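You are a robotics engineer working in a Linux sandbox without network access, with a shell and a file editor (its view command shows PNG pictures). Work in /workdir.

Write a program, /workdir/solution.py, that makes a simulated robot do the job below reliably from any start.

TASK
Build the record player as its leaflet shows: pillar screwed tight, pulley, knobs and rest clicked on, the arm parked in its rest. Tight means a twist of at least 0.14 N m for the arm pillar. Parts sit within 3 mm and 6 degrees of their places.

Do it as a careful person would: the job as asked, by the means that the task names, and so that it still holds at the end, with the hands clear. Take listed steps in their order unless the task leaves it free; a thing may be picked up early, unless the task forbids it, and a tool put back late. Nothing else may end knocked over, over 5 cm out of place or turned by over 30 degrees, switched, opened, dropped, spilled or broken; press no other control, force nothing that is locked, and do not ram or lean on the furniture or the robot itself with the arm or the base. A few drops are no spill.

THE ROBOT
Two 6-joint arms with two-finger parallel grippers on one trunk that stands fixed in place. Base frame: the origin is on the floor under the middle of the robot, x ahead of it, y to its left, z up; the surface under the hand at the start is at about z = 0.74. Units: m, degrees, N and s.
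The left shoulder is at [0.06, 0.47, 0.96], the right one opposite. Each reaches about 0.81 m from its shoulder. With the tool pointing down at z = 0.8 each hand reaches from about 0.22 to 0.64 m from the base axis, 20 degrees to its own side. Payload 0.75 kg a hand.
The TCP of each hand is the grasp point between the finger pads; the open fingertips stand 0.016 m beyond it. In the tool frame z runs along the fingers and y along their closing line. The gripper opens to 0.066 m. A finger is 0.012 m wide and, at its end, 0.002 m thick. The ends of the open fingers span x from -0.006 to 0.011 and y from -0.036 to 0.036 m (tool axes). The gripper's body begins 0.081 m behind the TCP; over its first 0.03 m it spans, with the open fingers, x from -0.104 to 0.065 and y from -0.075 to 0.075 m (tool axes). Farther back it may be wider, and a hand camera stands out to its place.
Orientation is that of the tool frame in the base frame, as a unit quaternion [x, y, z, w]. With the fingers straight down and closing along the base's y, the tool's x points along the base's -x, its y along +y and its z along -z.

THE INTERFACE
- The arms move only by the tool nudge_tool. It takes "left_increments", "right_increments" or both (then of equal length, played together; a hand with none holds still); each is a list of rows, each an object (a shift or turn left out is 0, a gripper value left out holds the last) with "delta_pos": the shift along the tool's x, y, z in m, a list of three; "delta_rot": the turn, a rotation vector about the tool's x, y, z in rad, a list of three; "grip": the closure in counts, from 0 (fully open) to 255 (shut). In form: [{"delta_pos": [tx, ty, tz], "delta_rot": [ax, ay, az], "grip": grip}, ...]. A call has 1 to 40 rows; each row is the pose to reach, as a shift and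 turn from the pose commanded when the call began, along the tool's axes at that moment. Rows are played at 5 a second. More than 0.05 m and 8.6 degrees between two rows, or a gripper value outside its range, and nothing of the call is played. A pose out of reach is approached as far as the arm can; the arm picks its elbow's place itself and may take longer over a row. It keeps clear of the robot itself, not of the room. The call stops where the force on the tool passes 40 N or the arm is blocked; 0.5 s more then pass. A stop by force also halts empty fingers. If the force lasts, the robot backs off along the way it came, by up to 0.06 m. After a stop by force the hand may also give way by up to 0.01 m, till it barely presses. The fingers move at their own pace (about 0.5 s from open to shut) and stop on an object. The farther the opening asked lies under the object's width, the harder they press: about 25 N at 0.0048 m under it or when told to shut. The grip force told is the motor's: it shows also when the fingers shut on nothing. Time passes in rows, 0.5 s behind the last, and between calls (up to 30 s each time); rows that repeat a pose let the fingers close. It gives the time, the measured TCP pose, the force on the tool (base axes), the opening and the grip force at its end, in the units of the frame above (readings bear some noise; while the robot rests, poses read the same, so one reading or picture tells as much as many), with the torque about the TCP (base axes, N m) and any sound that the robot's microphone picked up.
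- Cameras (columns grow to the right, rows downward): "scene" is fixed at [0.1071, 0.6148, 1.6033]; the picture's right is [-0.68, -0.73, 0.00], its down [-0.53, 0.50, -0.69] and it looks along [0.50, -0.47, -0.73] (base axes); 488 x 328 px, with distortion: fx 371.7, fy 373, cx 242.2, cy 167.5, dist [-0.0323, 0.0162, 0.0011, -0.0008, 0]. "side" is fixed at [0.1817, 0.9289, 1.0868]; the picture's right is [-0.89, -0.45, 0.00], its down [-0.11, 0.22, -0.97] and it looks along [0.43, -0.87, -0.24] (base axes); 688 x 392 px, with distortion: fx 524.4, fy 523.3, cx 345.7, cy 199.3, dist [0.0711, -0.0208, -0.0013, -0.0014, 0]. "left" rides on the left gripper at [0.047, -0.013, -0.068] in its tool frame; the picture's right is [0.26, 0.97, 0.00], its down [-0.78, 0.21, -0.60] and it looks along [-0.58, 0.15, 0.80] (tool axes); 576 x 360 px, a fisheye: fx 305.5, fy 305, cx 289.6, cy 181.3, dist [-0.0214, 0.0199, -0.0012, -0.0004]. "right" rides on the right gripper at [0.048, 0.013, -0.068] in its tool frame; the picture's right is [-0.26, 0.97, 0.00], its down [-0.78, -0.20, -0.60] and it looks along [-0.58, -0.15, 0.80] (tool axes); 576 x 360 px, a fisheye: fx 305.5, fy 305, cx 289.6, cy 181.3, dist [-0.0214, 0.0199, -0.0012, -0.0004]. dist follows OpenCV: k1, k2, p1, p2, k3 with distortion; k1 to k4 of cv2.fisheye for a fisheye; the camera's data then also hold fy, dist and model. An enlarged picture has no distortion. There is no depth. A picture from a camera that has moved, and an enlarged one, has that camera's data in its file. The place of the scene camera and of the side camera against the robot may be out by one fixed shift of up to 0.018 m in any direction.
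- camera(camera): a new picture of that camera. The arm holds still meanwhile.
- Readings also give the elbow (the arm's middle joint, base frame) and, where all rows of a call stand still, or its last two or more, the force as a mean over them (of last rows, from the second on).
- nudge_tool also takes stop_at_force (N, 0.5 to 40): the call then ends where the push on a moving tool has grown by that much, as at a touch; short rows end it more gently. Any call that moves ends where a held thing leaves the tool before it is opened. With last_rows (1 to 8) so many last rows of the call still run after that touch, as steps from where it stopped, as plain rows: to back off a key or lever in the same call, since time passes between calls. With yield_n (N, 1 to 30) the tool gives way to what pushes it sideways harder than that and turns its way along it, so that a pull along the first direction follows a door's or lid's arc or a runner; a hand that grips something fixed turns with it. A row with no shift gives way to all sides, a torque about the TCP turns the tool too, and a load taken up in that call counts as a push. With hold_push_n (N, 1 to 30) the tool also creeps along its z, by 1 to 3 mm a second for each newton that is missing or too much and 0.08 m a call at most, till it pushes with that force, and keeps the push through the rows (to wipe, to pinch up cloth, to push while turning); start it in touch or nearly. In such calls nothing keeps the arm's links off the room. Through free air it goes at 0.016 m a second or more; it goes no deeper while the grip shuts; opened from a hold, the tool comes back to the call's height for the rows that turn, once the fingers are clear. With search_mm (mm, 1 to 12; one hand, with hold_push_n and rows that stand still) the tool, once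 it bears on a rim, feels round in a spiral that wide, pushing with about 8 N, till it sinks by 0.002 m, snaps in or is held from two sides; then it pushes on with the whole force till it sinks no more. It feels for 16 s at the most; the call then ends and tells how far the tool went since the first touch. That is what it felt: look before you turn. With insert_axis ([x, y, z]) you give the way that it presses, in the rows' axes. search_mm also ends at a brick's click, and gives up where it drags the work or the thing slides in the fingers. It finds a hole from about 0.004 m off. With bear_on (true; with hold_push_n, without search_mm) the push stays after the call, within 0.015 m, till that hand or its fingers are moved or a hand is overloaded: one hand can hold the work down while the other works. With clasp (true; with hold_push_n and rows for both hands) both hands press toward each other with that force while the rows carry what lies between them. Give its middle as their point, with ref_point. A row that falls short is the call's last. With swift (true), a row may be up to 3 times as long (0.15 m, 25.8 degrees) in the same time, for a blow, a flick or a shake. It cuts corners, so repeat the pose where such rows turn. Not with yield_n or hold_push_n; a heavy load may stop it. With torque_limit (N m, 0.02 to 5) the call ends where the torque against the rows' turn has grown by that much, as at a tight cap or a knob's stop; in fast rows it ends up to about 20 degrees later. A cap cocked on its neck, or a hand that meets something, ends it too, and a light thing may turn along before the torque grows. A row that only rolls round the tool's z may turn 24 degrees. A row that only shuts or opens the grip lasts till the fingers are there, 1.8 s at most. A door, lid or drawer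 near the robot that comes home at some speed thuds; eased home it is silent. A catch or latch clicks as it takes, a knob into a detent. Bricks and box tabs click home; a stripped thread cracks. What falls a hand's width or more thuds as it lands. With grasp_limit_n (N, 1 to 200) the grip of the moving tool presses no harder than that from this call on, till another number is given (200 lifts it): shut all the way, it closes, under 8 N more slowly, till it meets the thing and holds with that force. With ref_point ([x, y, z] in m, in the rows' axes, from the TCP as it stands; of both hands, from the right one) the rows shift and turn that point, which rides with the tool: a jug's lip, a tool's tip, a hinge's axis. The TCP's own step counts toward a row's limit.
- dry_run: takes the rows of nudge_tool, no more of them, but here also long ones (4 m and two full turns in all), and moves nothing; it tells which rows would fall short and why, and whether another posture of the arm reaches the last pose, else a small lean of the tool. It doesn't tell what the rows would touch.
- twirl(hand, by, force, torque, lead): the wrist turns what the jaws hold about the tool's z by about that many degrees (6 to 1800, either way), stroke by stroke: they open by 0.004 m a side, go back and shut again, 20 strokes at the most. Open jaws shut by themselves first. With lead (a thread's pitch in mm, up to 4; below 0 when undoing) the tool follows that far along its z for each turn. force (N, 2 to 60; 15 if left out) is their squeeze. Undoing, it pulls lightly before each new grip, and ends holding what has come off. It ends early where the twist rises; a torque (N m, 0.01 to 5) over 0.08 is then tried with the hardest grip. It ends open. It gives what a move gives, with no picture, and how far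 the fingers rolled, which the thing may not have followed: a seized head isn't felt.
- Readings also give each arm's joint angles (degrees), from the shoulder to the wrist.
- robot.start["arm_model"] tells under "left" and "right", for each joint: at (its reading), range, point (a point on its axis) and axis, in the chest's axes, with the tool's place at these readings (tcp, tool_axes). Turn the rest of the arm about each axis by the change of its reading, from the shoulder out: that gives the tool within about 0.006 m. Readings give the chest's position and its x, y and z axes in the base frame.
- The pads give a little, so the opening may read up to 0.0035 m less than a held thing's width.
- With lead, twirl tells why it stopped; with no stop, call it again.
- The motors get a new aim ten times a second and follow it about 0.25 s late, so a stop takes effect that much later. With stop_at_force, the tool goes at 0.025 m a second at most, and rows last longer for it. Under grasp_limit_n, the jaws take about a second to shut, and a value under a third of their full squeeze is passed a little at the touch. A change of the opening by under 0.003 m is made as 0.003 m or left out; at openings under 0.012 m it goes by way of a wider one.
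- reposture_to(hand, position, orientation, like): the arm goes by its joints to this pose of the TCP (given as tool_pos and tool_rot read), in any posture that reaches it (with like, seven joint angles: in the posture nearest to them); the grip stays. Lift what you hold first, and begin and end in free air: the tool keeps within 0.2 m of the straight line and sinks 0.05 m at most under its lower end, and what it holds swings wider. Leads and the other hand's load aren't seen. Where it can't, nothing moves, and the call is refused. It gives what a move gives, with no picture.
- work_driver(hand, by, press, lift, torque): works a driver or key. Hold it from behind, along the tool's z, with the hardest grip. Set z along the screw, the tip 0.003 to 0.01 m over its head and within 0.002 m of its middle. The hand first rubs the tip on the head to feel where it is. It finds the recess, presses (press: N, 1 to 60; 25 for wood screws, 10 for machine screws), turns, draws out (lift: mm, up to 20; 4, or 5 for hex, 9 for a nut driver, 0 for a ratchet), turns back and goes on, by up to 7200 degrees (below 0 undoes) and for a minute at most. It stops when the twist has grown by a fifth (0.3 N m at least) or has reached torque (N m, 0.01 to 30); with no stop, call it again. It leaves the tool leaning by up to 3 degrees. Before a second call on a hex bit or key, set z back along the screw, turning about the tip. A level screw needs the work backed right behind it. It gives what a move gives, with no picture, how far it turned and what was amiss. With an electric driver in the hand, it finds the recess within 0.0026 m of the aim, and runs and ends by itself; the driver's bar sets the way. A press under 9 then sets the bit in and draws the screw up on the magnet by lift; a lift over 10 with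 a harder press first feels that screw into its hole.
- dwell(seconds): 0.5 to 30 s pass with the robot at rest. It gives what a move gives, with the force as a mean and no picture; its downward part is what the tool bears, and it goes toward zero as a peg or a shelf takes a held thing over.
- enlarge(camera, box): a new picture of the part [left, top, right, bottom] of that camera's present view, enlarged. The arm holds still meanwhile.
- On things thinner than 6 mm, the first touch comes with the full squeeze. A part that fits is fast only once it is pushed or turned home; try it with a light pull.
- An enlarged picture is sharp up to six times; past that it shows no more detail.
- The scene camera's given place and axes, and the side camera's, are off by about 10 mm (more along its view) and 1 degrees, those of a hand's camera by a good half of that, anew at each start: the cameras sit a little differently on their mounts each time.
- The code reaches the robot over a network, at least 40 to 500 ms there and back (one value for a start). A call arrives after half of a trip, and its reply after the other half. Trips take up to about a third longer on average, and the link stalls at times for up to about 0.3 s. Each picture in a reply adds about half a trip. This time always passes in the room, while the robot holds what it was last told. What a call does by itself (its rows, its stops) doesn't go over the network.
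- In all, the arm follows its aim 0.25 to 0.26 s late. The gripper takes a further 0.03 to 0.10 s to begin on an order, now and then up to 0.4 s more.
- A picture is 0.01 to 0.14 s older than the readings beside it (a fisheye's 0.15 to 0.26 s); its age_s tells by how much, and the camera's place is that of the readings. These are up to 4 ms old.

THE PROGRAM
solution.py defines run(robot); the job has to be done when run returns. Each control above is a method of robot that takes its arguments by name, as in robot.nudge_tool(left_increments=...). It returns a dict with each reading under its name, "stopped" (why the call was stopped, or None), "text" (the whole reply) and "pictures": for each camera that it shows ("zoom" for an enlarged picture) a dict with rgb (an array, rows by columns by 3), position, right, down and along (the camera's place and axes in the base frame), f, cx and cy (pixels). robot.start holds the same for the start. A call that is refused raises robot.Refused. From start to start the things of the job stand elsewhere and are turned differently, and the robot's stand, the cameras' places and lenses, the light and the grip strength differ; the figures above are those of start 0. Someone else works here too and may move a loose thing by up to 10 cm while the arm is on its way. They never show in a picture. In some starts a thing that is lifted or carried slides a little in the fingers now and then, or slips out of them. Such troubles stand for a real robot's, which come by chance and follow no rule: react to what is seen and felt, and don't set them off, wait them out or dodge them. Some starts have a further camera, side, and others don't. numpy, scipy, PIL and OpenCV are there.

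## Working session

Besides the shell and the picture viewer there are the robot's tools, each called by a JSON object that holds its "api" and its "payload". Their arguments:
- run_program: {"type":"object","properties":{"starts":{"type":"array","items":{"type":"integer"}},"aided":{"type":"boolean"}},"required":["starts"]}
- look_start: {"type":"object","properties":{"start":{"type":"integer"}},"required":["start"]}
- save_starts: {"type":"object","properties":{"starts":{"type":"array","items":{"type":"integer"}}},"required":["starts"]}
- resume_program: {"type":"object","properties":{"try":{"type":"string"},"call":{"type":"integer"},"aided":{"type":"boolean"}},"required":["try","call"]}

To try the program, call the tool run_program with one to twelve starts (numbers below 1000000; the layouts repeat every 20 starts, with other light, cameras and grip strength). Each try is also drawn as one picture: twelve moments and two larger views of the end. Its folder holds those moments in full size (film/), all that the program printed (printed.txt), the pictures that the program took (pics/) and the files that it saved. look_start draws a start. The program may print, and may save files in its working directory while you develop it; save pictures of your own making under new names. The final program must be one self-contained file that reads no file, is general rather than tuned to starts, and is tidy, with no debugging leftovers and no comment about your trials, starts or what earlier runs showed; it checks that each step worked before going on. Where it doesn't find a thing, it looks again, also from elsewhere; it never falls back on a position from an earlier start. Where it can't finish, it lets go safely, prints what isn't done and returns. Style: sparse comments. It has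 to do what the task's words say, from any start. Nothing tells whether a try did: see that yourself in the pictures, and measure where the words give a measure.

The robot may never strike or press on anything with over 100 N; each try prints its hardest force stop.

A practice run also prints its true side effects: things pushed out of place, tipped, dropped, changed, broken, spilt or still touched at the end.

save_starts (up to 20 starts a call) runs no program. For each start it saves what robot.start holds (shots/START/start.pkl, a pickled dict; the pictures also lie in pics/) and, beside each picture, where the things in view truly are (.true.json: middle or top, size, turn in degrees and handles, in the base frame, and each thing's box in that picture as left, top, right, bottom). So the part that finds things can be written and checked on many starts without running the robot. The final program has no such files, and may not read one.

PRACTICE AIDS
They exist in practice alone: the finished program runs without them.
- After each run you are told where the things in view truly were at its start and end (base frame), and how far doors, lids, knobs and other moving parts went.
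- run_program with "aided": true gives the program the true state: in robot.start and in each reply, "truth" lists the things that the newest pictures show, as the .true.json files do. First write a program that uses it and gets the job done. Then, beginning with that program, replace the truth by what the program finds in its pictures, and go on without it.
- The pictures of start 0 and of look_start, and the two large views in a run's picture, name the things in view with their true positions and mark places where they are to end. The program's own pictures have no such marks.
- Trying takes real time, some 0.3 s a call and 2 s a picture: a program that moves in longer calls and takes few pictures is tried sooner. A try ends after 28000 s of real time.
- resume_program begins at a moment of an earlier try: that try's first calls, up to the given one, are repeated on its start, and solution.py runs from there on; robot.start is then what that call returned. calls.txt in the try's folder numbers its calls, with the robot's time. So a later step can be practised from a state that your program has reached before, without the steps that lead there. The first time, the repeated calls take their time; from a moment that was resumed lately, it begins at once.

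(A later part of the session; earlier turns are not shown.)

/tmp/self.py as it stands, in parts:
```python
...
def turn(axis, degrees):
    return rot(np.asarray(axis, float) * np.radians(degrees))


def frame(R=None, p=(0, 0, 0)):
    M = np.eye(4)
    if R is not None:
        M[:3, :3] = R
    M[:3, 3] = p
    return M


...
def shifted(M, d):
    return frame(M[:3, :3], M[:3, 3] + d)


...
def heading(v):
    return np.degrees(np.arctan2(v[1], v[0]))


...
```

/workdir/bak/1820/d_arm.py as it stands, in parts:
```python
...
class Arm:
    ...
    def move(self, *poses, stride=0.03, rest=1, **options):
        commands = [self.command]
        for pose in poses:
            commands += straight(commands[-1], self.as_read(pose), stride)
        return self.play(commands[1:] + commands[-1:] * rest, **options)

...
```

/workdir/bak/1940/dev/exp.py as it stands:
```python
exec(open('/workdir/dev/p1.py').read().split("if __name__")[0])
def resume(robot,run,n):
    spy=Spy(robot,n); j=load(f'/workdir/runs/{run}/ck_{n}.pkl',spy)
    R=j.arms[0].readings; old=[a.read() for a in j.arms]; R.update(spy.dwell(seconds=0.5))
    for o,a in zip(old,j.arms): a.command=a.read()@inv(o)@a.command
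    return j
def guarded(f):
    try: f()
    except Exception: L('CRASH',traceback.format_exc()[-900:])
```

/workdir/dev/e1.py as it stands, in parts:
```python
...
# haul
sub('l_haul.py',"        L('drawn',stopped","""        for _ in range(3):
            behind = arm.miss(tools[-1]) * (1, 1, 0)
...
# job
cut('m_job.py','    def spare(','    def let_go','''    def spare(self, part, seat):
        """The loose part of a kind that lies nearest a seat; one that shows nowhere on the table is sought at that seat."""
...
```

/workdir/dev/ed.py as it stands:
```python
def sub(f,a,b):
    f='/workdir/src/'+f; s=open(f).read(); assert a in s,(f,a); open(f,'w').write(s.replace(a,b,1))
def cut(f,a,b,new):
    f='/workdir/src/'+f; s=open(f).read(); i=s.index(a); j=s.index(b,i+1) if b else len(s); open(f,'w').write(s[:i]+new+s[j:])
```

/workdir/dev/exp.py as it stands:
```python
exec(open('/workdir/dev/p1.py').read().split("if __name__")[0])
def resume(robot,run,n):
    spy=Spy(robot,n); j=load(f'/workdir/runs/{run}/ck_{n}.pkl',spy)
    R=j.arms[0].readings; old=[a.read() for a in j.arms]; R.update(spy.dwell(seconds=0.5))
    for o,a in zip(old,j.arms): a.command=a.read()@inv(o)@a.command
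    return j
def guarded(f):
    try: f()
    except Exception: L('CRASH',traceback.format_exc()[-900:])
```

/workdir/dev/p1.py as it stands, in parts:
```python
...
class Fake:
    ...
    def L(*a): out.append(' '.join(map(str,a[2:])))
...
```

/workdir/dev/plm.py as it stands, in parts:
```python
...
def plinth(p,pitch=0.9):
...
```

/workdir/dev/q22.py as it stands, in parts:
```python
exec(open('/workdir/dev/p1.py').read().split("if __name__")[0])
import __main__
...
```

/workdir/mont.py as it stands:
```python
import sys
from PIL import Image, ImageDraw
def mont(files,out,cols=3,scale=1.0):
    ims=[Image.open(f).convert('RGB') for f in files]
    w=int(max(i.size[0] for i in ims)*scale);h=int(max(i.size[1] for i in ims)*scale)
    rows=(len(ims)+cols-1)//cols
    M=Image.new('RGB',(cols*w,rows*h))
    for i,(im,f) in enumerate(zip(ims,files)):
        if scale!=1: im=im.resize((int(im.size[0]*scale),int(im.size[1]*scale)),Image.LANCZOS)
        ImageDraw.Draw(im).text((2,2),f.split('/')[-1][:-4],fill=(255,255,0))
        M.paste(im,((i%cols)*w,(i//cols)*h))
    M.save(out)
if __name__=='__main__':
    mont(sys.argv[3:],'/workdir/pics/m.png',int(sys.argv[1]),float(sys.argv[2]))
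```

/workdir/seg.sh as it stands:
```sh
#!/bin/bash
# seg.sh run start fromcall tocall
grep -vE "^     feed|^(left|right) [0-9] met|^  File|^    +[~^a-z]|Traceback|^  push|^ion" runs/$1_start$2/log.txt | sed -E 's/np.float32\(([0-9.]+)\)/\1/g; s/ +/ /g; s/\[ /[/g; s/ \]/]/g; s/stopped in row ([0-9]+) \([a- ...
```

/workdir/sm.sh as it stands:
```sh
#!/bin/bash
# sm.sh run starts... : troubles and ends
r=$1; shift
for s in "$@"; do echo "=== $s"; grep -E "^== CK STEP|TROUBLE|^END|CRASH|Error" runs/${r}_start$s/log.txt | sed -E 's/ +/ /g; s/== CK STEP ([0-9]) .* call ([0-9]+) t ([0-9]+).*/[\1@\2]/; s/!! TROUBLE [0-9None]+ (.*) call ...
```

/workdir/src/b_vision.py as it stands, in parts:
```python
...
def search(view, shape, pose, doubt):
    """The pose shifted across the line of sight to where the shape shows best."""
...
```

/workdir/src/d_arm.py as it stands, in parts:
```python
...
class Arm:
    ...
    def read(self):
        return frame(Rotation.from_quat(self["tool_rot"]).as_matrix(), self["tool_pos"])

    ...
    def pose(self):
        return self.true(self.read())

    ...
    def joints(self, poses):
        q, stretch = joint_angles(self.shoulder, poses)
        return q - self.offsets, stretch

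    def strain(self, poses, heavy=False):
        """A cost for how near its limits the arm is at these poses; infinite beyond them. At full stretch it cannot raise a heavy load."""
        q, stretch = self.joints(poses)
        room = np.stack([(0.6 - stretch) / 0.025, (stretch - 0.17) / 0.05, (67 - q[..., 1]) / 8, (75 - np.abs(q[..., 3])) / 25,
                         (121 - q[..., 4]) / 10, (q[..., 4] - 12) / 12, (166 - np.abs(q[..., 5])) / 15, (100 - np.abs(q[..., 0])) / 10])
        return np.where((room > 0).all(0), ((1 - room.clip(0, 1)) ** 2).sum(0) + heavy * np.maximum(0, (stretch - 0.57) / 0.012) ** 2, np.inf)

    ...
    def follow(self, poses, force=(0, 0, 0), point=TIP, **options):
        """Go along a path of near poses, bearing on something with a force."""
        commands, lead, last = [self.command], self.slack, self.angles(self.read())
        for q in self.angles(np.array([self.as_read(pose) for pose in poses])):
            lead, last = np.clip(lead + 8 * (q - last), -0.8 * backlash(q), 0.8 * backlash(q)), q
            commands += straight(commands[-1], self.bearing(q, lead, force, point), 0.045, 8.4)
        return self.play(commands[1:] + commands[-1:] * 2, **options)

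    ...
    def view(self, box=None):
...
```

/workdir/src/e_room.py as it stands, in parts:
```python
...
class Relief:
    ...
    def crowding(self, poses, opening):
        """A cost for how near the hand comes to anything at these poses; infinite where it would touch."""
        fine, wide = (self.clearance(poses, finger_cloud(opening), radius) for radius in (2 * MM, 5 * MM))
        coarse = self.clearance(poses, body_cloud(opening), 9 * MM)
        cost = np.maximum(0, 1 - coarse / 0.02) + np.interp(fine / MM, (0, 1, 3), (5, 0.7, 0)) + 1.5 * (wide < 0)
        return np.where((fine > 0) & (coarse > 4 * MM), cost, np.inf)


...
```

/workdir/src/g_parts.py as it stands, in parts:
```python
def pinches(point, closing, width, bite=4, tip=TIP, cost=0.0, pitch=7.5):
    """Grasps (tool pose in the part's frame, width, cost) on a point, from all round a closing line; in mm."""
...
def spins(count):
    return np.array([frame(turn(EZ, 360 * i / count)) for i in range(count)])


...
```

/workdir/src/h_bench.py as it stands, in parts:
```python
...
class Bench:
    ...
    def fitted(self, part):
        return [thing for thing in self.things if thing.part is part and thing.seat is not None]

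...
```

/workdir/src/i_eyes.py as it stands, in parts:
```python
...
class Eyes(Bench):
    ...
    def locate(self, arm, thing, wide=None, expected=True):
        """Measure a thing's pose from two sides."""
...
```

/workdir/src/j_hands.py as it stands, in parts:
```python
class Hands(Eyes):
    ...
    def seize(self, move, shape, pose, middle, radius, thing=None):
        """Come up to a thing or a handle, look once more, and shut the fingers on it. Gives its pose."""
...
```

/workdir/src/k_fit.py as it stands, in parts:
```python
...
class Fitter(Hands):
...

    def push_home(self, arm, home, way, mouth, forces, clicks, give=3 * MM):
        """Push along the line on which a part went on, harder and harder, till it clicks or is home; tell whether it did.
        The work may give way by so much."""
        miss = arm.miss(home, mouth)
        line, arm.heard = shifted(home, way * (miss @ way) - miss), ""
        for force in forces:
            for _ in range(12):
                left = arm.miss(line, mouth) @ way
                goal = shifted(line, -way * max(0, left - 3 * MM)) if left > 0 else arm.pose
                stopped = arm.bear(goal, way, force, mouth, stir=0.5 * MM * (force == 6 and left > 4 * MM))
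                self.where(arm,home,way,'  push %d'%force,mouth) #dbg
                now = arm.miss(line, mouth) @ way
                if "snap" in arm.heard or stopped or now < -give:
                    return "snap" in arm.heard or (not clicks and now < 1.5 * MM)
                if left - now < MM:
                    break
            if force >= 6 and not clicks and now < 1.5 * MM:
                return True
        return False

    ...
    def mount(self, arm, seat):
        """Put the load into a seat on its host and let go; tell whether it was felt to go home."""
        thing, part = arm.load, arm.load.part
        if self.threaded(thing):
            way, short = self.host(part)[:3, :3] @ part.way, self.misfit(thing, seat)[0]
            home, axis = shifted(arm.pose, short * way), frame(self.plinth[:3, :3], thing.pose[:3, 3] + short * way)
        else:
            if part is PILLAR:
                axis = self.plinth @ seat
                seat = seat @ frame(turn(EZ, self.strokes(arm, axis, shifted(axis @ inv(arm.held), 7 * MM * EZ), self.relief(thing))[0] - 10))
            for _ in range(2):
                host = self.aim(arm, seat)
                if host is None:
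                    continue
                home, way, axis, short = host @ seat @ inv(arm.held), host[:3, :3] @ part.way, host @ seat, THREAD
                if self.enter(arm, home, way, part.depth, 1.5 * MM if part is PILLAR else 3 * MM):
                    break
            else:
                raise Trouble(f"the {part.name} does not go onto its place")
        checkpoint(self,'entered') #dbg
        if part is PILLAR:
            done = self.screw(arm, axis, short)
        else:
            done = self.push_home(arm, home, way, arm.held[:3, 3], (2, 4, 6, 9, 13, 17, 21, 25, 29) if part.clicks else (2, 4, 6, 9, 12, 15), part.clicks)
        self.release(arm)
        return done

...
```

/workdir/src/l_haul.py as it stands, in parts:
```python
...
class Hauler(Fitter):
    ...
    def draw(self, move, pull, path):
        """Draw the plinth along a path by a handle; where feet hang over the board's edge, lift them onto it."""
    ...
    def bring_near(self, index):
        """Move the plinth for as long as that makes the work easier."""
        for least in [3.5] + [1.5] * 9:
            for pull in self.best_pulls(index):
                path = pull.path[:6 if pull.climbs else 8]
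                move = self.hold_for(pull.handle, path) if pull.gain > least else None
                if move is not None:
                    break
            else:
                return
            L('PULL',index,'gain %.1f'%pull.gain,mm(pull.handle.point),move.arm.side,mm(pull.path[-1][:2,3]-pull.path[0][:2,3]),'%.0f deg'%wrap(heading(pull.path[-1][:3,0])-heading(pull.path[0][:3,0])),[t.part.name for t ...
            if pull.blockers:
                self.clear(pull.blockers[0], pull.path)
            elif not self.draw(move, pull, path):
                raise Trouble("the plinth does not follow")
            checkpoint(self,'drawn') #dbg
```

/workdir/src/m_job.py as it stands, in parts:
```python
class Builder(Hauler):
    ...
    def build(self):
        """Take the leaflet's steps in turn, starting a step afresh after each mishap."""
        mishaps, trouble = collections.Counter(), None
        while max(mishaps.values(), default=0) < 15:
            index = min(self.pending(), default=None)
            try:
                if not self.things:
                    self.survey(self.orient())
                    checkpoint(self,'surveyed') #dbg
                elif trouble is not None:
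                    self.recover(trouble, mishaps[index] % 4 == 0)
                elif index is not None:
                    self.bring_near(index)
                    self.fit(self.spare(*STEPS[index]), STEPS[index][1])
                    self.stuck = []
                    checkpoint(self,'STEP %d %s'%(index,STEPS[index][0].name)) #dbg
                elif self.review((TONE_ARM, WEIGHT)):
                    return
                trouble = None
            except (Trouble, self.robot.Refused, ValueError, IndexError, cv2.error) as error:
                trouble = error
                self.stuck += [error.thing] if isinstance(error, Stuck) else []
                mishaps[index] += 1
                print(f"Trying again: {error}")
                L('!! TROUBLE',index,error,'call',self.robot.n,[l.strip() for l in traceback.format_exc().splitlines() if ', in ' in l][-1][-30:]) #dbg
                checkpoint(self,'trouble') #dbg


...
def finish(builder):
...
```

```bash
cd /workdir; for d in runs/03[1-5]_start{152,157,177,192,197,212,217}; do [ -f $d/log.txt ] && awk -v d=${d: -3} '/^PULL/{p=$0} /^drawn/{dr=$0} /^moved/{if (p ~ /climbs/) {sub(/PULL . gain [0-9.]+ /,"",p); sub(/\] (right|left).*/,"]",p); s=(dr ~ /left the tool/)?"SLIP":"held"; sub(/.*asked/,"asked",dr); sub(/ w .*/,"",dr); m=$0; sub(/\] \[.*/,"]",m); print d,p,s,dr,m}}' $d/log.txt; done | sed -E 's/ +/ /g; s/\[ /[/g; s/ \]/]/g' | cut -c1-150
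```

```text
152 [30.1 -75.8 0.] held asked [-46.5 -8.8 13.7] got [-48. -5.5 7.5] skew 49 tilt 39 F [14.4 6.4 -7.3] moved [-28.4 -9.1 0.1]
152 [30.1 -75.8 0.] held asked [-47.7 4.2 9.6] got [-49.2 5.1 12.1] skew 21 tilt 23 F [1.2 -0.5 -8.3] moved [-27.7 -15.9 0.9]
152 [80.3 -22.1 0.] held asked [-41.5 27.1 10.] got [-31.1 9.6 14.6] skew 7 tilt 24 F [-2. -5.7 -5.9] moved [-30.7 -5. 0.3]
152 [80.3 -22.1 0.] SLIP asked [-42. 27.2 9.8] got [-48.4 41. 17.6] skew 1 tilt 16 F [1.1 0.6 -1.9] moved [-18.8 -11.6 0.1]
157 [30.1 -75.8 0.] held asked [-48.1 -8.5 13.7] got [-45.7 -11. 5.1] skew 29 tilt 38 F [14.3 3.8 -7.7] moved [-22.7 -20.5 0.7]
157 [80.3 -22.1 0.] held asked [-34.2 36.6 10.3] got [-22.8 18.3 13.5] skew 2 tilt 31 F [-2.2 -7.2 -7.1] moved [-32.2 10.2 -0.]
157 [80.3 -22.1 0.] SLIP asked [-34.3 36.4 10.3] got [-25.4 40.7 22.8] skew 1 tilt 31 F [0.7 0. -2.6] moved [-1.6 1.3 0.2]
157 [80.3 -22.1 0.] held asked [-34.3 36.4 10.3] got [-21. 18.6 13.3] skew 1 tilt 31 F [3.5 -3. -8.1] moved [-29.7 9.7 0.]
177 [30.1 -75.8 0.] held asked [-47. -7.4 10.8] got [-44.8 -9.9 6.3] skew 31 tilt 38 F [13.7 3.8 -7.8] moved [-23.5 -24.4 0.6]
177 [80.3 -22.1 0.] held asked [-34.1 36.6 10.3] got [-22.2 18.5 12.4] skew 1 tilt 32 F [5.8 -2.6 -7.1] moved [-33.9 10.8 0.5]
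192 [30.1 -75.8 0.] held asked [-46.6 -8.7 13.7] got [-48.6 -4.4 8.] skew 49 tilt 39 F [11.9 4.1 -10.1] moved [-28.7 -7.8 0.5]
192 [30.1 -75.8 0.] held asked [-47.6 4.4 9.6] got [-47. 3.7 15.] skew 20 tilt 23 F [0.6 -2.4 -6.1] moved [-26.1 -18.3 0.5]
192 [80.3 -22.1 0.] held asked [-41.3 27.7 10.4] got [-29.1 10. 20.1] skew 7 tilt 31 F [-2.7 -7.7 -5.8] moved [-21.4 -6.9 0.1]
192 [80.3 -22.1 0.] held asked [-41.7 27.9 10.] got [-28.2 12.1 18.1] skew 2 tilt 25 F [-2.2 -6.2 -6.2] moved [-25.8 -5.6 -0.7]
197 [30.1 -75.8 0.] SLIP asked [-46.8 -7.9 10.9] got [-8.3 5.6 9.5] skew 33 tilt 38 F [0.4 0.2 -1.3] moved [-0.1 -0. -0.1]
197 [30.1 -75.8 0.] SLIP asked [-46.9 -7.8 10.9] got [-7.5 7.3 8.2] skew 33 tilt 38 F [-0.4 0.2 -1.] moved [-0.1 -0.3 -0.2]
197 [30.1 -75.8 0.] SLIP asked [-47.3 -7.7 10.9] got [-14. 5.8 7.1] skew 33 tilt 38 F [-1.2 -0.7 -2.2] moved [-0.1 -0.7 0.3]
197 [30.1 -75.8 0.] SLIP asked [-47. -7.7 10.8] got [-10.6 7.2 8.8] skew 32 tilt 38 F [-0.7 -0.2 -1.6] moved [-0.1 -0.5 -0.]
197 [30.1 -75.8 0.] held asked [-47.6 -8.5 13.1] got [-44.6 -12.1 5.5] skew 32 tilt 31 F [22. 8.8 -9.6] moved [-31.8 -25.2 -1.2]
197 [80.3 -22.1 0.] SLIP asked [-34.2 36.3 10.3] got [-23. 33.4 15.8] skew 6 tilt 32 F [-4.6 -0.7 0.4] moved [0.3 -0.3 0.1]
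197 [80.3 -22.1 0.] SLIP asked [-34.1 36.3 10.3] got [-23.2 31.3 16.3] skew 6 tilt 32 F [0.7 0.5 -1.9] moved [0.3 -0.7 -0.]
197 [80.3 -22.1 0.] SLIP asked [-34.1 36.3 10.3] got [-18.8 30.3 12.4] skew 6 tilt 32 F [-3.9 -0.8 -1.1] moved [-0.3 0. -0.5]
197 [80.3 -22.1 0.] held asked [-34.1 36.4 10.3] got [-22. 20.1 14.6] skew 6 tilt 32 F [-0.9 -5.8 -6.8] moved [-35.2 13.3 0.7]
212 [30.1 -75.8 0.] held asked [-46.8 -8.6 13.7] got [-44.8 -8.9 9.4] skew 49 tilt 38 F [10.4 3.6 -9.2] moved [-25.7 -12.7 0.5]
212 [30.1 -75.8 0.] held asked [-47.8 5.1 10.1] got [-44. 0.6 4.1] skew 20 tilt 30 F [15.9 4.9 -5.6] moved [-24.7 -16.3 0.9]
212 [80.3 -22.1 0.] held asked [-41.3 27.6 10.4] got [-30.4 11.4 17.] skew 5 tilt 31 F [-3.8 -7. -6.1] moved [-30.5 -1.8 -0.1]
212 [80.3 -22.1 0.] held asked [-42. 28. 10.] got [-31.9 14.7 15.8] skew 4 tilt 24 F [1. -4. -7.1] moved [-29.1 -4.3 -0.4]
217 [30.1 -75.8 0.] SLIP asked [-38.8 -26.5 10.2] got [-19.8 -18.6 12.7] skew 45 tilt 30 F [-0.8 -0.4 -1.6] moved [-2.9 -3.3 1.4]
217 [30.1 -75.8 0.] held asked [-46.6 -7.4 10.1] got [-47. -6.1 2.3] skew 32 tilt 30 F [16.1 5.4 -5.9] moved [-24.4 -21.1 -0.5]
217 [80.3 -22.1 0.] held asked [-41.6 27.6 10.4] got [-30.2 9.2 12.] skew 3 tilt 31 F [1.7 -5. -7.6] moved [-33. -1.8 -0.]
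```

```bash
cd /workdir; ./sm.sh 035 193 217 219 | cut -c1-420; f(){ sed -E 's/ T \[.*\] w/ w/; s/heard: snap//' | cut -c1-120; }; ./seg.sh 035 193 0 9999 | grep -B22 -A3 "pillar is not home" | grep -v "^plinth met" | sed -E 's/ \[[-0-9. ]*\] \[[-0-9. ]*\] T/ T/' | cut -c1-120
```

```text
=== 193
[0@167] [1@215] [2@259] [3@302] !stopped in row 4 (left hand): the held thing left the tool; the commanded pose is now the measured one @319 (ensure); [4@377] !the pillar is not home @475 (fit); [5@509] [6@584] [7@676] [8@726] [9@773] END [] t 1483.5 cpu 169.640003958 
=== 217
!the plinth does not follow @148 (bring_near); [0@350] [1@398] [2@442] [3@487] !the platter does not go onto its place @518 (mount); [4@582] [5@684] [6@758] [7@849] [8@901] [9@950] END [] t 1789.4 cpu 194.639779841 
=== 219
[0@139] [1@222] [2@284] !what the hand was to take is not there @290 (seize); !the knob is no longer there @296 (locate); [3@345] [4@392] [5@536] !the arm rest does not go onto its place @701 (mount); [6@757] [7@805] [8@855] [9@902] END [] t 1582.0 cpu 178.181613371 
aim met 0.72 [0.1 0. -0.1] [-0.1 -0. -0.2] [0. -0. -0.] [86, 87]
 fed left 7.7 side [0.4 0.6 0.] ang 0.4 F [-0.6 -0.4 0.8] T [-0.11 0.02 0.01] w 0.0208 414
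== CK entered call 414 t 782
 stroke h 7.8 10 310 T [-0.11 0.02 0.01] F [-0.6 -0.4 0.8] w 0.0208 414
 stroke h 5.8 310 10 T [0.07 -0.06 0.03] F [-1.3 -3.7 0.9] w 0.0208 415
 stroke h 5.8 0 320 T [0.05 -0.13 -0.05] F [-0.8 -3.3 0.7] w 0.0205 421
 stroke h 3.6 320 0 T [0.05 -0.07 0.03] F [-1. -2.4 2.7] w 0.0205 423
 stroke h 3.6 0 320 T [0.05 0.01 -0.04] F [-2.7 -4.4 2.8] w 0.0208 430
 stroke h 1.5 320 0 T [0.05 -0.07 0.05] F [-1.7 -5.3 3.8] w 0.0205 432
 stroke h 1.5 0 320 T [-0.05 0.05 0.04] F [0.7 1.2 7.] w 0.0208 441
 stroke h 1.2 40 280 T [-0.08 -0.06 0.03] F [1.6 3.1 -0.8] w 0.0208 442
 stroke h -0.6 30 0 T [-0.02 0.09 0.] F [-2. -5.2 4.] w 0.0205 444
 stroke h -0.6 0 30 T [-0.1 -0.03 0.01] F [-1.4 -4.7 2.9] w 0.0192 452
 stroke h -0.8 30 0 T [-0.06 -0.01 0.05] F [-0.5 -1.6 3.4] w 0.0192 453
 stroke h -0.8 0 30 T [0.15 -0.05 0.] F [2.5 1.8 -1.4] w 0.0205 459
 stroke h -1.0 30 0 T [0.1 -0.02 0.05] F [-1.5 -3.4 2.4] w 0.0205 460
 stroke h -1.0 0 30 T [-0.1 0.06 -0.06] F [0.2 0.7 -0.5] w 0.0208 465
 stroke h -1.2 20 10 T [0.03 -0.05 0.04] F [-1.9 -2.4 1.6] w 0.0208 466
locate pillar 0.75 [-0.2 -0.5 -0.3] [-0.1 0. -3.1] [88, 89]
SEAT pillar short -0.3 beside 0.3 0.2 deg [-0.2 -0.3 -0.3]
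!! TROUBLE 5 the pillar is not home call 475 rc/k_fit.py", line 223, in fit
== CK trouble call 475 t 928
find plinth met 0.62 [-0.3 1.8 0.1] [0.3 -0.3 -0.] 91
locate pillar 0.74 [-0.2 -0.4 -0.4] [-0.1 -0.2 -165.9] [92, 93]
```

```bash
cd /workdir; for d in runs/03[45]_start*; do echo -n "${d: -3}: "; grep -E "^   stop " $d/log.txt | sed -E 's/.*by ([-0-9.]+) h ([-0-9.]+) T \[ *([-0-9.]+) +([-0-9.]+) +([-0-9.]+) *\]/by \1 h \2 Tz \5;/' | tr '\n' ' '; echo; done; grep -m1 -B1 -A16 "twist\|torque against" runs/035_start198/texts.txt | cut -c1-260 | head -24
```

```text
181: by 135.9 h -1.5 Tz -0.07; by 3.5 h -1.6 Tz -0.22; 
184: by 133.9 h -1.5 Tz -0.17; by 8.2 h -1.6 Tz -0.05; 
185: by 213.1 h -0.2 Tz -0.15; by 2.6 h -0.2 Tz -0.26; 
186: by 121.5 h -1.5 Tz -0.19; by 6.1 h -1.5 Tz -0.23; 
187: by 111.4 h -1.5 Tz -0.08; by 2.5 h -1.5 Tz -0.2; 
188: by 129.3 h -1.5 Tz -0.13; by 3.2 h -1.5 Tz -0.21; 
189: by 110.7 h -1.4 Tz -0.18; by 3.8 h -1.4 Tz -0.23; 
191: by 306.0 h -0.7 Tz -0.17; by 5.6 h -0.7 Tz 0.; 
192: by 125.9 h -1.5 Tz -0.1; by 4.0 h -1.5 Tz -0.21; 
193: by 39.5 h -3.2 Tz -0.13; by 7.4 h -3.2 Tz -0.15; 
197: by 145.9 h -1.8 Tz -0.09; by 6.7 h -1.8 Tz -0.23; 
198: by 139.3 h -1.6 Tz -0.19; by 2.7 h -1.6 Tz -0.16; 
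199: by 125.6 h -1.5 Tz -0.15; by 4.2 h -1.5 Tz -0.25; 
212: by 303.9 h -6.0 Tz -0.06; by 4.6 h -6.0 Tz -0.17; 
217: by 148.1 h -1.6 Tz -0.12; by 2.8 h -1.6 Tz -0.23; 
219: by 126.0 h -1.6 Tz -0.13; by 3.3 h -1.6 Tz -0.24; 
```

```bash
cd /workdir; ./sm.sh 034 185; ./seg.sh 034 185 0 9999 | grep -E "stroke|   stop| stop |fed left" | sed -E 's/ \[[-0-9. ]*\] \[[-0-9. ]*\] T/ T/; s/heard: snap//' | awk '/stroke/{p=1} p' | head -12 | cut -c1-100
cat > /tmp/e.py <<'EOF'
import sys; sys.path.insert(0,'/workdir/dev')
from ed import *
sub('k_fit.py','''    def push_home(self, arm, home, way, mouth, forces, clicks, give=3 * MM):
        """Push along the line on which a part went on, harder and harder, till it clicks or is home; tell whether it did.
        The work may give way by so much."""
        miss = arm.miss(home, mouth)
        line, arm.heard = shifted(home, way * (miss @ way) - miss), ""
''','''    def push_home(self, arm, home, way, mouth, forces, clicks, give=3 * MM, guided=True):
        """Push a part on, harder and harder, till it clicks or is home; tell whether it did. The work may give way by so much.
        A firm pin guides the part along the line on which it went on; on a loose one the hand steers by the line that was seen."""
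        def astray():
            miss = arm.miss(home, mouth)
            return miss - way * (miss @ way)

        line, arm.heard = shifted(home, -astray() * guided), ""
''')
sub('k_fit.py','''                now = arm.miss(line, mouth) @ way
''','''                now = arm.miss(line, mouth) @ way
                line = line if guided else shifted(line, 0.5 * astray().clip(-2 * MM, 2 * MM))
''')
sub('k_fit.py','''            done = self.push_home(arm, home, way, arm.held[:3, 3], (2, 4, 6, 9, 13, 17, 21, 25, 29) if part.clicks else (2, 4, 6, 9, 12, 15), part.clicks)
''','''            forces = (2, 4, 6, 9, 13, 17, 21, 25, 29) if part.clicks else (2, 4, 6, 9, 12, 15)
            done = self.push_home(arm, home, way, arm.held[:3, 3], forces, part.clicks, guided=part.host is None)
''')
sub('l_haul.py','''            elif not self.draw(move, pull, path):
''','''            elif not self.draw(move, pull, path):
                self.flops.append(path[0] @ move.approach)
''')
sub('m_job.py','default=0) < 15','default=0) < 20')
EOF
python /tmp/e.py; grep -n "STEP 5" runs/034_start185/log.txt
```

```text
=== 185
[0@143] [1@191] [2@234] [3@278] [4@356] [5@467] [6@537] [7@629] [8@680] [9@729] END [] t 1256.2 cpu 160.886132784 
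 stroke h 7.8 10 310 T [0.03 0.08 -0.02] F [-2. 1.1 0.7] w 0.0207 424
 stroke h 5.8 310 10 T [-0.16 -0.14 0.] F [-5.3 6.8 -1.4] w 0.0205 425
 stroke h 5.8 0 320 T [0.09 0.19 -0.02] F [0.8 -2.3 4.2] w 0.0196 435
 stroke h 3.6 320 0 T [0.15 -0.01 0.03] F [-5.1 5.3 4.6] w 0.0194 437
 stroke h 3.6 0 320 T [-0.13 -0.04 -0.01] F [1.9 -2.9 -2.2] w 0.02 444
 stroke h 1.5 320 0 T [-0.15 -0.12 0.01] F [-6.1 5.9 2.4] w 0.0194 446
 stroke h 1.5 0 320 T [-0.15 -0.03 0.] F [1.7 -1.6 -1.1] w 0.0198 453
 stroke h 1.2 40 280 T [-0.08 -0.1 0.04] F [-8.9 7.7 2.7] w 0.0196 454
 stop STOP r15 the torque grew by the by 213.1 h -0.2 T [0.03 -0.09 -0.15]
 stroke h -0.2 250 70 T [0.15 -0.02 -0.14] F [3. -1.6 -0.2] w 0.0192 457
 stop STOP r3 the torque grew by the by 2.6 h -0.2 T [-0.06 -0.08 -0.26]
 fed left 10.1 side [-0.1 -2.5 -0.] ang 0.6 F [0.4 1.8 7.4] T [-0.15 0.14 -0.02] w 0.0127 527
405:== CK STEP 5 pillar call 467 t 813 cpu 105 mem 573
```

```bash
cd /workdir; cat > solution.py <<'EOF'
exec(open('/workdir/dev/exp.py').read())
def test(robot):
    j=resume(robot,'034_start185',467)
    thing=j.fitted(PILLAR)[0]; arm=j.active; part=PILLAR
    j.locate(arm,thing)
    relief=j.relief(thing)
    grasps=spins(24)@np.array([g[0] for g in pinches((0,0,25),EX,22.1,6,TIP*EZ)])[0]
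    axis=frame(j.plinth[:3,:3],thing.pose[:3,3]); thing.pose=axis
    tools=axis@grasps
    cost=arm.strain(tools)+relief.crowding(tools,0.03)+np.abs(arm.joints(tools)[0][:,5])/90
    g=grasps[cost.argmin()]
    axis=j.seize(Move(arm,g,0.0301,g,0.0221,axis,True),part.shape,axis,part.middle,part.radius,thing)
    start=arm.pose; held=inv(start)@axis
    def note(tag):
        arm.view(WIDE); T=j.robot.truth
        L(tag,'hand %.1f'%heading((inv(axis)@arm.pose@held)[:3,0]),'Tz',arm['torque'][2],'true pillar',T['arm pillar'][0]['yaw'],'plinth',T['player plinth'][0]['yaw'],arm.heard)
    note('gripped')
    for a in range(2,44,2):
        arm.follow([axis@frame(turn(EZ,-a))@inv(held)]); note('cmd %d'%-a)
        if abs(arm['torque'][2])>0.45: break
    for b in range(-a+3,25,3):
        arm.follow([axis@frame(turn(EZ,b))@inv(held)]); note('back %d'%b)
def run(robot): guarded(lambda: test(robot))
EOF
```

```text
(no output)
```

{"api": "resume_program", "payload": {"try": "034_start185", "call": 467, "aided": true}}

```text
start 185: the program ran to its end; ended at 858 s after 52 calls; force stops 0; side effects: player pillar is still touched; picture: runs/036_start185/film.png
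truly, at the start (base frame, m): player plinth middle [0.542, 0.032, 0.779], turned 20.0 degrees; idler wheel middle [0.469, 0.223, 0.755], turned -169.0 degrees; turntable platter middle [0.671, 0.278, 0.77], turned -90.0 degrees; tone arm middle [0.505, -0.34, 0.76], turned 88.0 degrees; balance weight middle [0.643, -0.331, 0.762], turned -90.0 degrees; pickup head middle [0.626, -0.174, 0.759], turned 1.0 degrees; motor pulley middle [0.531, 0.416, 0.757], turned -33.0 degrees; arm pillar middle [0.498, -0.287, 0.766], turned -21.0 degrees; arm rest middle [0.556, -0.304, 0.757], turned 117.0 degrees; control knob middle [0.474, 0.42, 0.758], turned -147.0 degrees; control knob middle [0.54, 0.345, 0.758], turned -14.0 degrees; green work board middle [0.615, 0.019, 0.754], turned -90.0 degrees
truly, at the end (base frame, m): player plinth middle [0.394, 0.001, 0.775], turned 13.0 degrees; idler wheel middle [0.314, 0.031, 0.792], turned 159.0 degrees; turntable platter middle [0.353, -0.003, 0.808], turned -123.0 degrees; tone arm middle [0.504, -0.341, 0.76], turned 88.0 degrees; balance weight middle [0.643, -0.332, 0.762], turned -90.0 degrees; pickup head middle [0.626, -0.175, 0.759], turned 1.0 degrees; motor pulley middle [0.319, 0.005, 0.794], turned -82.0 degrees; arm pillar middle [0.458, 0.073, 0.809], turned 44.0 degrees; arm rest middle [0.556, -0.305, 0.757], turned 130.0 degrees; control knob middle [0.44, -0.066, 0.798], turned 121.0 degrees; control knob middle [0.308, -0.096, 0.792], turned -76.0 degrees; green work board middle [0.615, 0.018, 0.754], turned -90.0 degrees
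```

```bash
cd /workdir; grep -E "^(gripped|cmd|back|CRASH)" runs/036_start185/log.txt | sed 's/heard: snap//; s/true pillar/P/; s/plinth/L/' | tr '\n' ';'; tail -3 runs/036_start185/log.txt
```

```text
gripped hand 0.0 Tz 0.03 P 21.0 L 13.0 ;cmd -2 hand 0.0 Tz 0.26 P 21.0 L 13.0 ;cmd -4 hand -1.6 Tz 0.28 P 19.0 L 13.0 ;cmd -6 hand -3.3 Tz 0.32 P 18.0 L 13.0 ;cmd -8 hand -4.9 Tz 0.42 P 18.0 L 13.0 ;cmd -10 hand -7.1 Tz 0.41 P 18.0 L 13.0 ;cmd -12 hand -8.6 Tz 0.47 P 18.0 L 13.0 ;back -9 hand -8.6 Tz 0.09 P 18.0 L 13.0 ;back -6 hand -6.6 Tz -0.06 P 18.0 L 13.0 ;back -3 hand -4.1 Tz -0.2 P 18.0 L 13.0 ;back 0 hand -1.8 Tz -0.29 P 19.0 L 13.0 ;back 3 hand 1.6 Tz -0.28 P 22.0 L 13.0 ;back 6 hand 4.6 Tz -0.24 P 25.0 L 13.0 ;back 9 hand 7.4 Tz -0.18 P 28.0 L 13.0 ;back 12 hand 10.7 Tz -0.23 P 31.0 L 13.0 ;back 15 hand 14.2 Tz -0.14 P 34.0 L 13.0 ;back 18 hand 17.3 Tz -0.15 P 37.0 L 13.0 ;back 21 hand 20.6 Tz -0.12 P 41.0 L 13.0 ;back 24 hand 23.6 Tz -0.06 P 44.0 L 13.0 ;back 18 hand 17.3 Tz -0.15 true pillar 37.0 plinth 13.0 
back 21 hand 20.6 Tz -0.12 true pillar 41.0 plinth 13.0 
back 24 hand 23.6 Tz -0.06 true pillar 44.0 plinth 13.0 
```

```bash
cd /workdir; cat > solution.py <<'EOF'
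exec(open('/workdir/dev/exp.py').read())
def run(robot): guarded(lambda: finish(resume(robot,'035_start212',749)))
EOF
```

```text
(no output)
```

{"api": "resume_program", "payload": {"try": "035_start212", "call": 749, "aided": true}}

```text
start 212: the program ran to its end; ended at 1445 s after 124 calls; force stops 1, the hardest at 40 N; side effects: none; picture: runs/037_start212/film.png
truly, at the start (base frame, m): player plinth middle [0.672, -0.129, 0.777], turned -5.0 degrees; idler wheel middle [0.415, 0.375, 0.753], turned 46.0 degrees; turntable platter middle [0.624, 0.193, 0.77], turned -96.0 degrees; tone arm middle [0.603, -0.299, 0.76], turned 73.0 degrees; balance weight middle [0.539, -0.412, 0.762], turned -96.0 degrees; pickup head middle [0.413, -0.283, 0.759], turned 64.0 degrees; motor pulley middle [0.521, 0.335, 0.757], turned 74.0 degrees; arm pillar middle [0.637, -0.408, 0.766], turned -28.0 degrees; arm rest middle [0.581, -0.46, 0.757], turned -41.0 degrees; control knob middle [0.435, 0.173, 0.758], turned -101.0 degrees; control knob middle [0.443, 0.299, 0.758], turned 179.0 degrees; green work board middle [0.543, -0.061, 0.754], turned -96.0 degrees
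truly, at the end (base frame, m): player plinth middle [0.48, -0.086, 0.779], turned -86.0 degrees; idler wheel middle [0.521, -0.011, 0.8], turned -161.0 degrees; turntable platter middle [0.482, -0.046, 0.815], turned -121.0 degrees; tone arm middle [0.502, -0.164, 0.829], turned -86.0 degrees; balance weight middle [0.562, -0.16, 0.834], turned -86.0 degrees; pickup head middle [0.421, -0.17, 0.831], turned -85.0 degrees; motor pulley middle [0.496, -0.013, 0.802], turned 59.0 degrees; arm pillar middle [0.541, -0.161, 0.809], turned -98.0 degrees; arm rest middle [0.465, -0.167, 0.816], turned -85.0 degrees; control knob middle [0.396, 0.013, 0.802], turned -97.0 degrees; control knob middle [0.407, -0.121, 0.802], turned -147.0 degrees
The record player is built.
```

```bash
cd /workdir; grep -E "^  (fed|push|stirred)|^SEAT|^plan|TROUBLE" runs/037_start212/log.txt | sed -E 's/ +/ /g; s/\[ /[/g; s/ T \[.*\] w.*//' | cut -c1-90; grep -B3 -A8 "passed 40\|force on the tool" runs/035_start212/texts.txt | grep -E "^---|stopped" | head -4 | cut -c1-200; grep -n "stopped" runs/035_start212/texts.txt | grep -v "torque grew\|left the tool" | head -3 | cut -c1-220
```

```text
plan balance weight right goal cost 0.0 0.3 0.0 w23/31 tilt 7 17
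 fed left 32.6 side [0. -0.5 -3.3] ang 1.9 F [8.1 4.8 -1.6]
 stirred left 27.9 side [0.2 -2.9 0.8] ang 0.6 F [4.3 2.5 -1.6]
 stirred left 21.9 side [0.2 -2.7 -2. ] ang 0.6 F [5. 1.7 -2.4]
 fed left 31.1 side [-0.1 1. 1.7] ang 1.1 F [6.3 3.3 -2. ]
 stirred left 27.7 side [0.1 -1.6 2.7] ang 0.5 F [1.7 -0.2 -2.4]
 stirred left 26.9 side [0.2 -2.3 -3.7] ang 0.5 F [6.8 1.4 -0.8]
 fed left 24.3 side [0.1 -0.8 -1.7] ang 2.1 F [1.9 0.6 -2.1]
 push 2 left 20.6 side [0.1 -1.1 -1.2] ang 0.4 F [6. 3.5 0.3]
 push 2 left 17.7 side [0.1 -1. -0.7] ang 0.3 F [6.4 3. -0.2]
 push 2 left 12.9 side [0.1 -0.7 -0.9] ang 0.4 F [7.2 3.6 -0.6]
 push 2 left 7.7 side [0.1 -0.7 -1. ] ang 0.5 F [6. 3.1 0.3]
 push 2 left 4.0 side [0. -0.6 -1.2] ang 0.6 F [5.4 3.4 1.7]
 push 2 left 0.5 side [0.1 -0.7 -1.4] ang 0.6 F [6.3 3.6 1.2]
 push 2 left -0.4 side [0.1 -0.8 -1.3] ang 0.6 F [5.4 2.8 1.6]
 push 4 left -1.4 side [0.1 -0.6 -1.6] ang 0.7 F [9.6 3.7 -1. ]
 push 6 left -2.6 side [-0. 0. -2.5] ang 0.7 F [14.3 3.9 -1.4]
 push 6 left -3.0 side [-0. 0.5 -3. ] ang 0.9 F [13.3 3.1 -3. ]
SEAT balance weight short -1.0 beside 1.7 1.3 deg [0.3 -1. 1.9]
plan pickup head right goal cost 0.2 0.0 0.0 w18/26 tilt 0 0
 fed left 10.2 side [-0. 0.1 -0.3] ang 0.9 F [-3.6 -1.6 0.6]
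 push 2 left 3.8 side [-0.1 1.7 -2.6] ang 0.4 F [-1.9 -2.3 -0.1]
 push 2 left 0.7 side [0. -0.4 -0.4] ang 0.3 F [-4.9 -3. 0.5]
 push 2 left -0.1 side [0.1 -0.9 -0.3] ang 0.3 F [-5.4 -2.2 -0.7]
 push 4 left -0.4 side [0. -0.6 -0.7] ang 0.4 F [-5.5 -1.4 0.1]
 push 6 left -0.8 side [0. -0.5 -0.9] ang 0.5 F [-11.4 -4.1 0.3]
SEAT pickup head short -0.6 beside 2.0 1.6 deg [-0.6 0.5 -1.4]
SEAT tone arm short 0.7 beside 0.3 0.6 deg [-0.2 -0.2 0.7]
SEAT balance weight short -0.6 beside 1.5 0.7 deg [0.2 -0.6 1.6]
stopped in row 5 (right hand): the force on the tool passed its limit at 40 N (the readings are from after the stop); the commanded pose is now the measured one
--- 357 nudge_tool {'right_increments': 3}
6205:stopped in row 5 (right hand): the force on the tool passed its limit at 40 N (the readings are from after the stop); the commanded pose is now the measured one
```

```bash
cd /workdir; awk '/^== CK picked/{p++} /^== CK entered/{if(p==1) exit} p==1' runs/037_start212/log.txt | grep -E "feed|fed|stirred" | sed -E 's/ +/ /g; s/\[ /[/g; s/ T \[.*\] w.*//' | cut -c1-100; python - <<'EOF'
import re
t=open('/workdir/runs/037_start212/texts.txt').read().split('--- ')
for b in t:
    n=b.split()[0] if b else ''
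    if n.isdigit() and 774<=int(n)<=779:
        print(n,re.search(r'right_joint angles: (.*)',b)[1],re.search(r'right_tool_pos: (.*)',b)[1],re.search(r'right_force: (.*)',b)[1])
EOF
./seg.sh 035 212 344 408 | head -14 | cut -c1-120
```

```text
 feed go [4.9 0. -0. ] [0.9 0.3 -1.1] [0.433 -1.223 1.158 -1.433 -0.401 1.5 ]
 feed go [2.5 0.8 2.7] [0.6 0.3 -0.5] [0.199 -0.995 0.597 -0.968 -0.38 1.5 ]
 feed go [-4.9 -0.6 -5.6] [0. -0.6 -0. ] [0.002 -1.174 0.52 -0.7 -0.431 1.5 ]
 feed 13.7 side 5.8 F 3.8 775
 feed 8.1 side 4.2 F 0.5 776
 feed 8.0 side 3.3 F 8.5 777
 fed left 32.6 side [0. -0.5 -3.3] ang 1.9 F [8.1 4.8 -1.6]
 stirred left 27.9 side [0.2 -2.9 0.8] ang 0.6 F [4.3 2.5 -1.6]
 stirred left 21.9 side [0.2 -2.7 -2. ] ang 0.6 F [5. 1.7 -2.4]
 feed 10.3 side 2.9 F 2.0 781
 feed 8.6 side 1.0 F 1.1 782
 feed 7.2 side 2.3 F 8.2 783
 feed 6.5 side 1.0 F 6.5 784
 fed left 31.1 side [-0.1 1. 1.7] ang 1.1 F [6.3 3.3 -2. ]
 stirred left 27.7 side [0.1 -1.6 2.7] ang 0.5 F [1.7 -0.2 -2.4]
 stirred left 26.9 side [0.2 -2.3 -3.7] ang 0.5 F [6.8 1.4 -0.8]
 feed 14.4 side 0.9 F 2.6 788
 feed 11.2 side 1.6 F 1.1 789
 feed 8.9 side 0.7 F 6.7 790
 feed 6.9 side 2.1 F 6.9 791
 feed 5.0 side 0.4 F 6.6 792
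 feed 2.7 side 0.8 F 7.8 793
 feed -0.3 side 1.2 F 1.9 794
 fed left 24.3 side [0.1 -0.8 -1.7] ang 2.1 F [1.9 0.6 -2.1]
774 [26.4, 55.6, 0.0, 41.4, 11.2, 67.6, 19.6] [0.6103, -0.1564, 0.8542] [0.6, -0.2, 1.0]
775 [26.8, 55.8, 0.0, 43.2, 11.4, 67.4, 19.6] [0.6022, -0.1558, 0.8421] [3.7, 1.9, 0.2]
776 [27.0, 55.3, 0.0, 43.7, 11.4, 68.4, 19.7] [0.5967, -0.1554, 0.8433] [0.6, -0.7, -2.7]
777 [27.1, 54.5, 0.0, 43.9, 11.4, 68.6, 19.7] [0.5965, -0.1547, 0.851] [8.1, 4.8, -1.6]
778 [27.5, 51.7, 0.0, 50.4, 11.8, 63.2, 18.8] [0.5913, -0.1529, 0.8475] [4.3, 2.5, -1.6]
779 [27.7, 50.1, 0.0, 52.8, 11.9, 62.4, 18.8] [0.5854, -0.1536, 0.8502] [5.0, 1.7, -2.4]
== CK STEP 3 knob call 344 t 558
PULL 4 gain 3.7 [-39.8 5. 1.] right [6.9 29.] -1 deg [] 
pregrasp met 0.88 [-2.3 1.5 0.9] [-0.8 0.4 0.2] 65
at grasp True [0.8 -0.9 -0.5] [-0.8 -0.3 -0.]
drawn STOP r5 the force on the tool  asked [7.8 29. 0.] got [12.4 12. -2.4] skew 8 tilt 15 F [4.8 7. 2.8] w 0.0162 356
find plinth met 0.74 [-2. -2.4 1.2] [-0.2 0.3 0.2] 66
moved [-12.3 10.3 1.3] [-0.2 0.3 -1.]
== CK drawn call 361 t 586
locate platter 0.85 [-1. 1. -0.3] [0.2 0.2 0.] [67, 68]
plan platter left goal cost 0.3 4.3 0.0 w38/46 tilt 30 30
pregrasp met 0.78 [-0.8 0.1 0.5] [-0.1 -0.2 0.] 69
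at grasp True [-0.7 1. 0.2] [0.1 -0.9 -0.]
held met 0.76 [-0.3 1. 0.5] [0.5 0.4 0.2] w 0.0372 70
== CK picked call 379 t 616
```

```bash
cd /workdir; f(){ sed -E 's/ T \[.*\] w/ w/; s/heard: snap//; s/ w 0.0[0-9]+//' | cut -c1-110; }; ./seg.sh 035 217 487 582 | f | head -24; echo; ./seg.sh 035 219 600 757 | grep -v stirred | f | tail -32
```

```text
== CK STEP 3 knob call 487 t 914
locate platter 0.84 [-5.3 -2.4 -0.6] [-0.1 0.3 0.] [92, 93]
plan platter left goal cost 0.5 0.4 0.0 w38/46 tilt 7 7
pregrasp met 0.87 [-1.7 -0.7 -0.5] [-0. 0.2 -0.] 94
at grasp True [-0.9 1.5 3.] [0.1 0.6 0.2]
held met 0.89 [-0.4 0.8 -0.2] [0.1 0.6 0.4] 95
== CK picked call 504 t 946
held met 0.89 [-0. 0. 0.] [0. 0.1 0.] 96
plinth met 0.18 (0.18 -0.08) [-0. 0.1 0.1] [0. -0. 0.] [97]
aim met 0.25 [0.3 0. 0.] [0.3 0. 0.] [0. 0. -0.] [98, 99]
held met 0.90 [-0. -0. -0.] [-0. 0. -0.] 100
plinth met 0.43 (0.43 -0.08) [-0. 1.5 1.] [0.1 -0.1 0.1] [101]
aim met 0.00 [0. 0. 0.] [-0. 0. -0.] [-0. 0. 0.] [102, 103]
!! TROUBLE 4 the platter does not go onto its place call 518 /k_fit.py", line 180, in mount
== CK trouble call 518 t 961
find plinth met 0.71 [6.4 3.5 1.5] [0. -0.2 0.2] 104
locate platter 0.84 [-0.9 5.2 -0.7] [2.7 1.7 -0.] [105, 106]
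plan platter left goal cost 0.0 0.3 0.0 w38/46 tilt 8 9
pregrasp met 0.85 [-0.4 -2.4 -0.7] [-0.3 -0.1 -0.] 107
at grasp True [0.5 0.5 0.4] [-0.2 0. 0.]
held met 0.90 [-0.2 0.8 -0.4] [0.2 -1. -0.1] 108
== CK picked call 552 t 1019
held met 0.87 [0. 0. 0.1] [-0. 0. -0.] 109
plinth met 0.68 (0.67 0.68) [-6.1 -1.3 0.5] [0.3 0.1 -0.3] [110]

== CK picked call 611 t 1116
held met 0.86 [0.4 0.4 -0.8] [0.9 -0.7 -1.4] 124
plinth met 0.76 (0.76 0.76) [0.1 0.1 -1.1] [-0.1 -0.3 0.1] [125]
aim met 0.70 [0.2 -0.1 0.7] [-0.1 0.2 0.7] [-0. 0. -0.] [126, 127]
 fed left 8.2 side [-1.2 -1. -0.] ang 0.4 F [-1.5 -1.8 11.2] 626
 fed left 8.5 side [-1.6 0.3 -0.] ang 0.3 F [0.3 1.1 7.2] 636
 fed left 8.4 side [1.2 -1.1 0.] ang 0.2 F [-1.6 -2.7 6.9] 646
 fed left 8.7 side [0.3 1. 0.] ang 0.2 F [-0.3 -0.4 7.3] 655
held met 0.84 [0.1 0.1 -0.3] [-1.4 0. 0.4] 128
plinth met 0.78 (0.78 0.78) [-0.1 -0.2 -0.3] [-0. 0. 0.] [129]
aim met 0.71 [0.4 0.4 -0.7] [-0.5 -0.3 -0.7] [-0. -0. 0.] [130, 131]
 fed left 10.4 side [0.2 1.1 0.] ang 0.2 F [-2.8 -2.5 6.9] 673
 fed left 10.5 side [-1.1 -0.3 -0.] ang 0.2 F [-0.2 -0.3 9.7] 681
 fed left 10.4 side [2. -1. 0.] ang 0.3 F [-0.2 0.5 7.9] 690
 fed left 10.5 side [0.8 1.5 0.] ang 0.1 F [-1.9 -3.4 5.7] 698
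!! TROUBLE 6 the arm rest does not go onto its place call 701 /k_fit.py", line 180, in mount
== CK trouble call 701 t 1267
find plinth met 0.78 [0.1 -0.2 1.3] [0.2 0.2 -0.1] 132
locate arm rest 0.75 [0.5 0.3 -0.9] [-0.7 1.1 0.] [133, 134]
plan arm rest right goal cost 0.0 0.0 0.0 w14/22 tilt 1 2
pregrasp met 0.70 [-0.2 0.1 0.3] [-0.1 -0.1 -0.6] 135
at grasp True [0.6 0.8 -0.] [-0.1 -0.2 -0.2]
held met 0.79 [-0.2 0.1 0.4] [0.8 0.2 -0.2] 136
== CK picked call 732 t 1316
held met 0.84 [-0.2 0. 0.2] [-0.1 -0.2 0.1] 137
plinth met 0.71 (0.71 0.71) [0.2 0.3 -0.2] [0.1 -0.1 0.] [138]
aim met 0.70 [0.5 0.1 -0.1] [-0.5 0.1 -0.2] [0. -0. 0.] [139, 140]
 fed left 3.2 side [-0.1 -0.2 -0.] ang 0.1 F [1.2 -0.8 1.6] 749
== CK entered call 749 t 1332
== CK STEP 6 arm rest call 757 t 1343
```

```bash
cd /workdir; R=runs/035_start219; Q=runs/034_start191; python mont.py 4 0.6 $R/v_124.jpg $R/v_126.jpg $R/v_128.jpg $R/v_137.jpg $Q/v_146.jpg $Q/v_148.jpg $Q/v_150.jpg $Q/v_161.jpg; grep -n "def rest_shape" -A14 src/c_shapes.py; grep -n "PEG" src/c_shapes.py; ./seg.sh 035 219 570 611 | tail -7 | cut -c1-120
```

```text
95:def rest_shape():
96-    s = Shape(1)
97-    s.block((-6.75, 6.75), (-6.75, 6.75), (0, 8.9), "black")
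98-    s.block((-6.75, 6.75), (-6.75, 6.75), (8.9, 36.8), "black")
99-    for side in (1, -1):
100-        s.block((side * 5.6, side * 6.9), (-7.2, 7.2), (36.8, 46), "black", edges=False)
101-        s.outline([(side * 6.8, y, z) for y, z in ((-7.2, 36.8), (7.2, 36.8), (7.2, 46), (-7.2, 46))])
102-    s.ring(3.3, 0, facing=-1)
103-    return s
104-
105-
106-def tone_arm_shape():
107-    s = Shape(1.5)
108-    axis = shifted(ALONG_Y, (0, 0, 9.2))
109-    s.lathe([(11, 0), (11, 18), (10.2, 18.8)], "grey", rings=(0, 1))
3:KNOB_SHAFTS, STUD, PEG = [(-104.8, -75.8), (30.1, -75.8)], (80.3, 55.0), (80.3, -22.1)
33:    s.block((-2.55, 2.55), (-2.55, 2.55), (0, 8), "pale", at(*PEG))
== CK staged call 595 t 1085
locate arm rest 0.66 [0.1 0.3 -4.] [-0.8 -0.1 3.6] [120, 121]
plan arm rest right goal cost 0.0 0.0 0.0 w14/22 tilt 0 2
pregrasp met 0.78 [-0.6 -0.2 1.4] [0.3 0.6 -1.6] 122
at grasp True [1.5 0.1 -0.1] [-0.1 -0.1 0.1]
held met 0.72 [-0.9 -0.1 0.3] [0.9 -0.3 1.3] w 0.013 123
== CK picked call 611 t 1116
```

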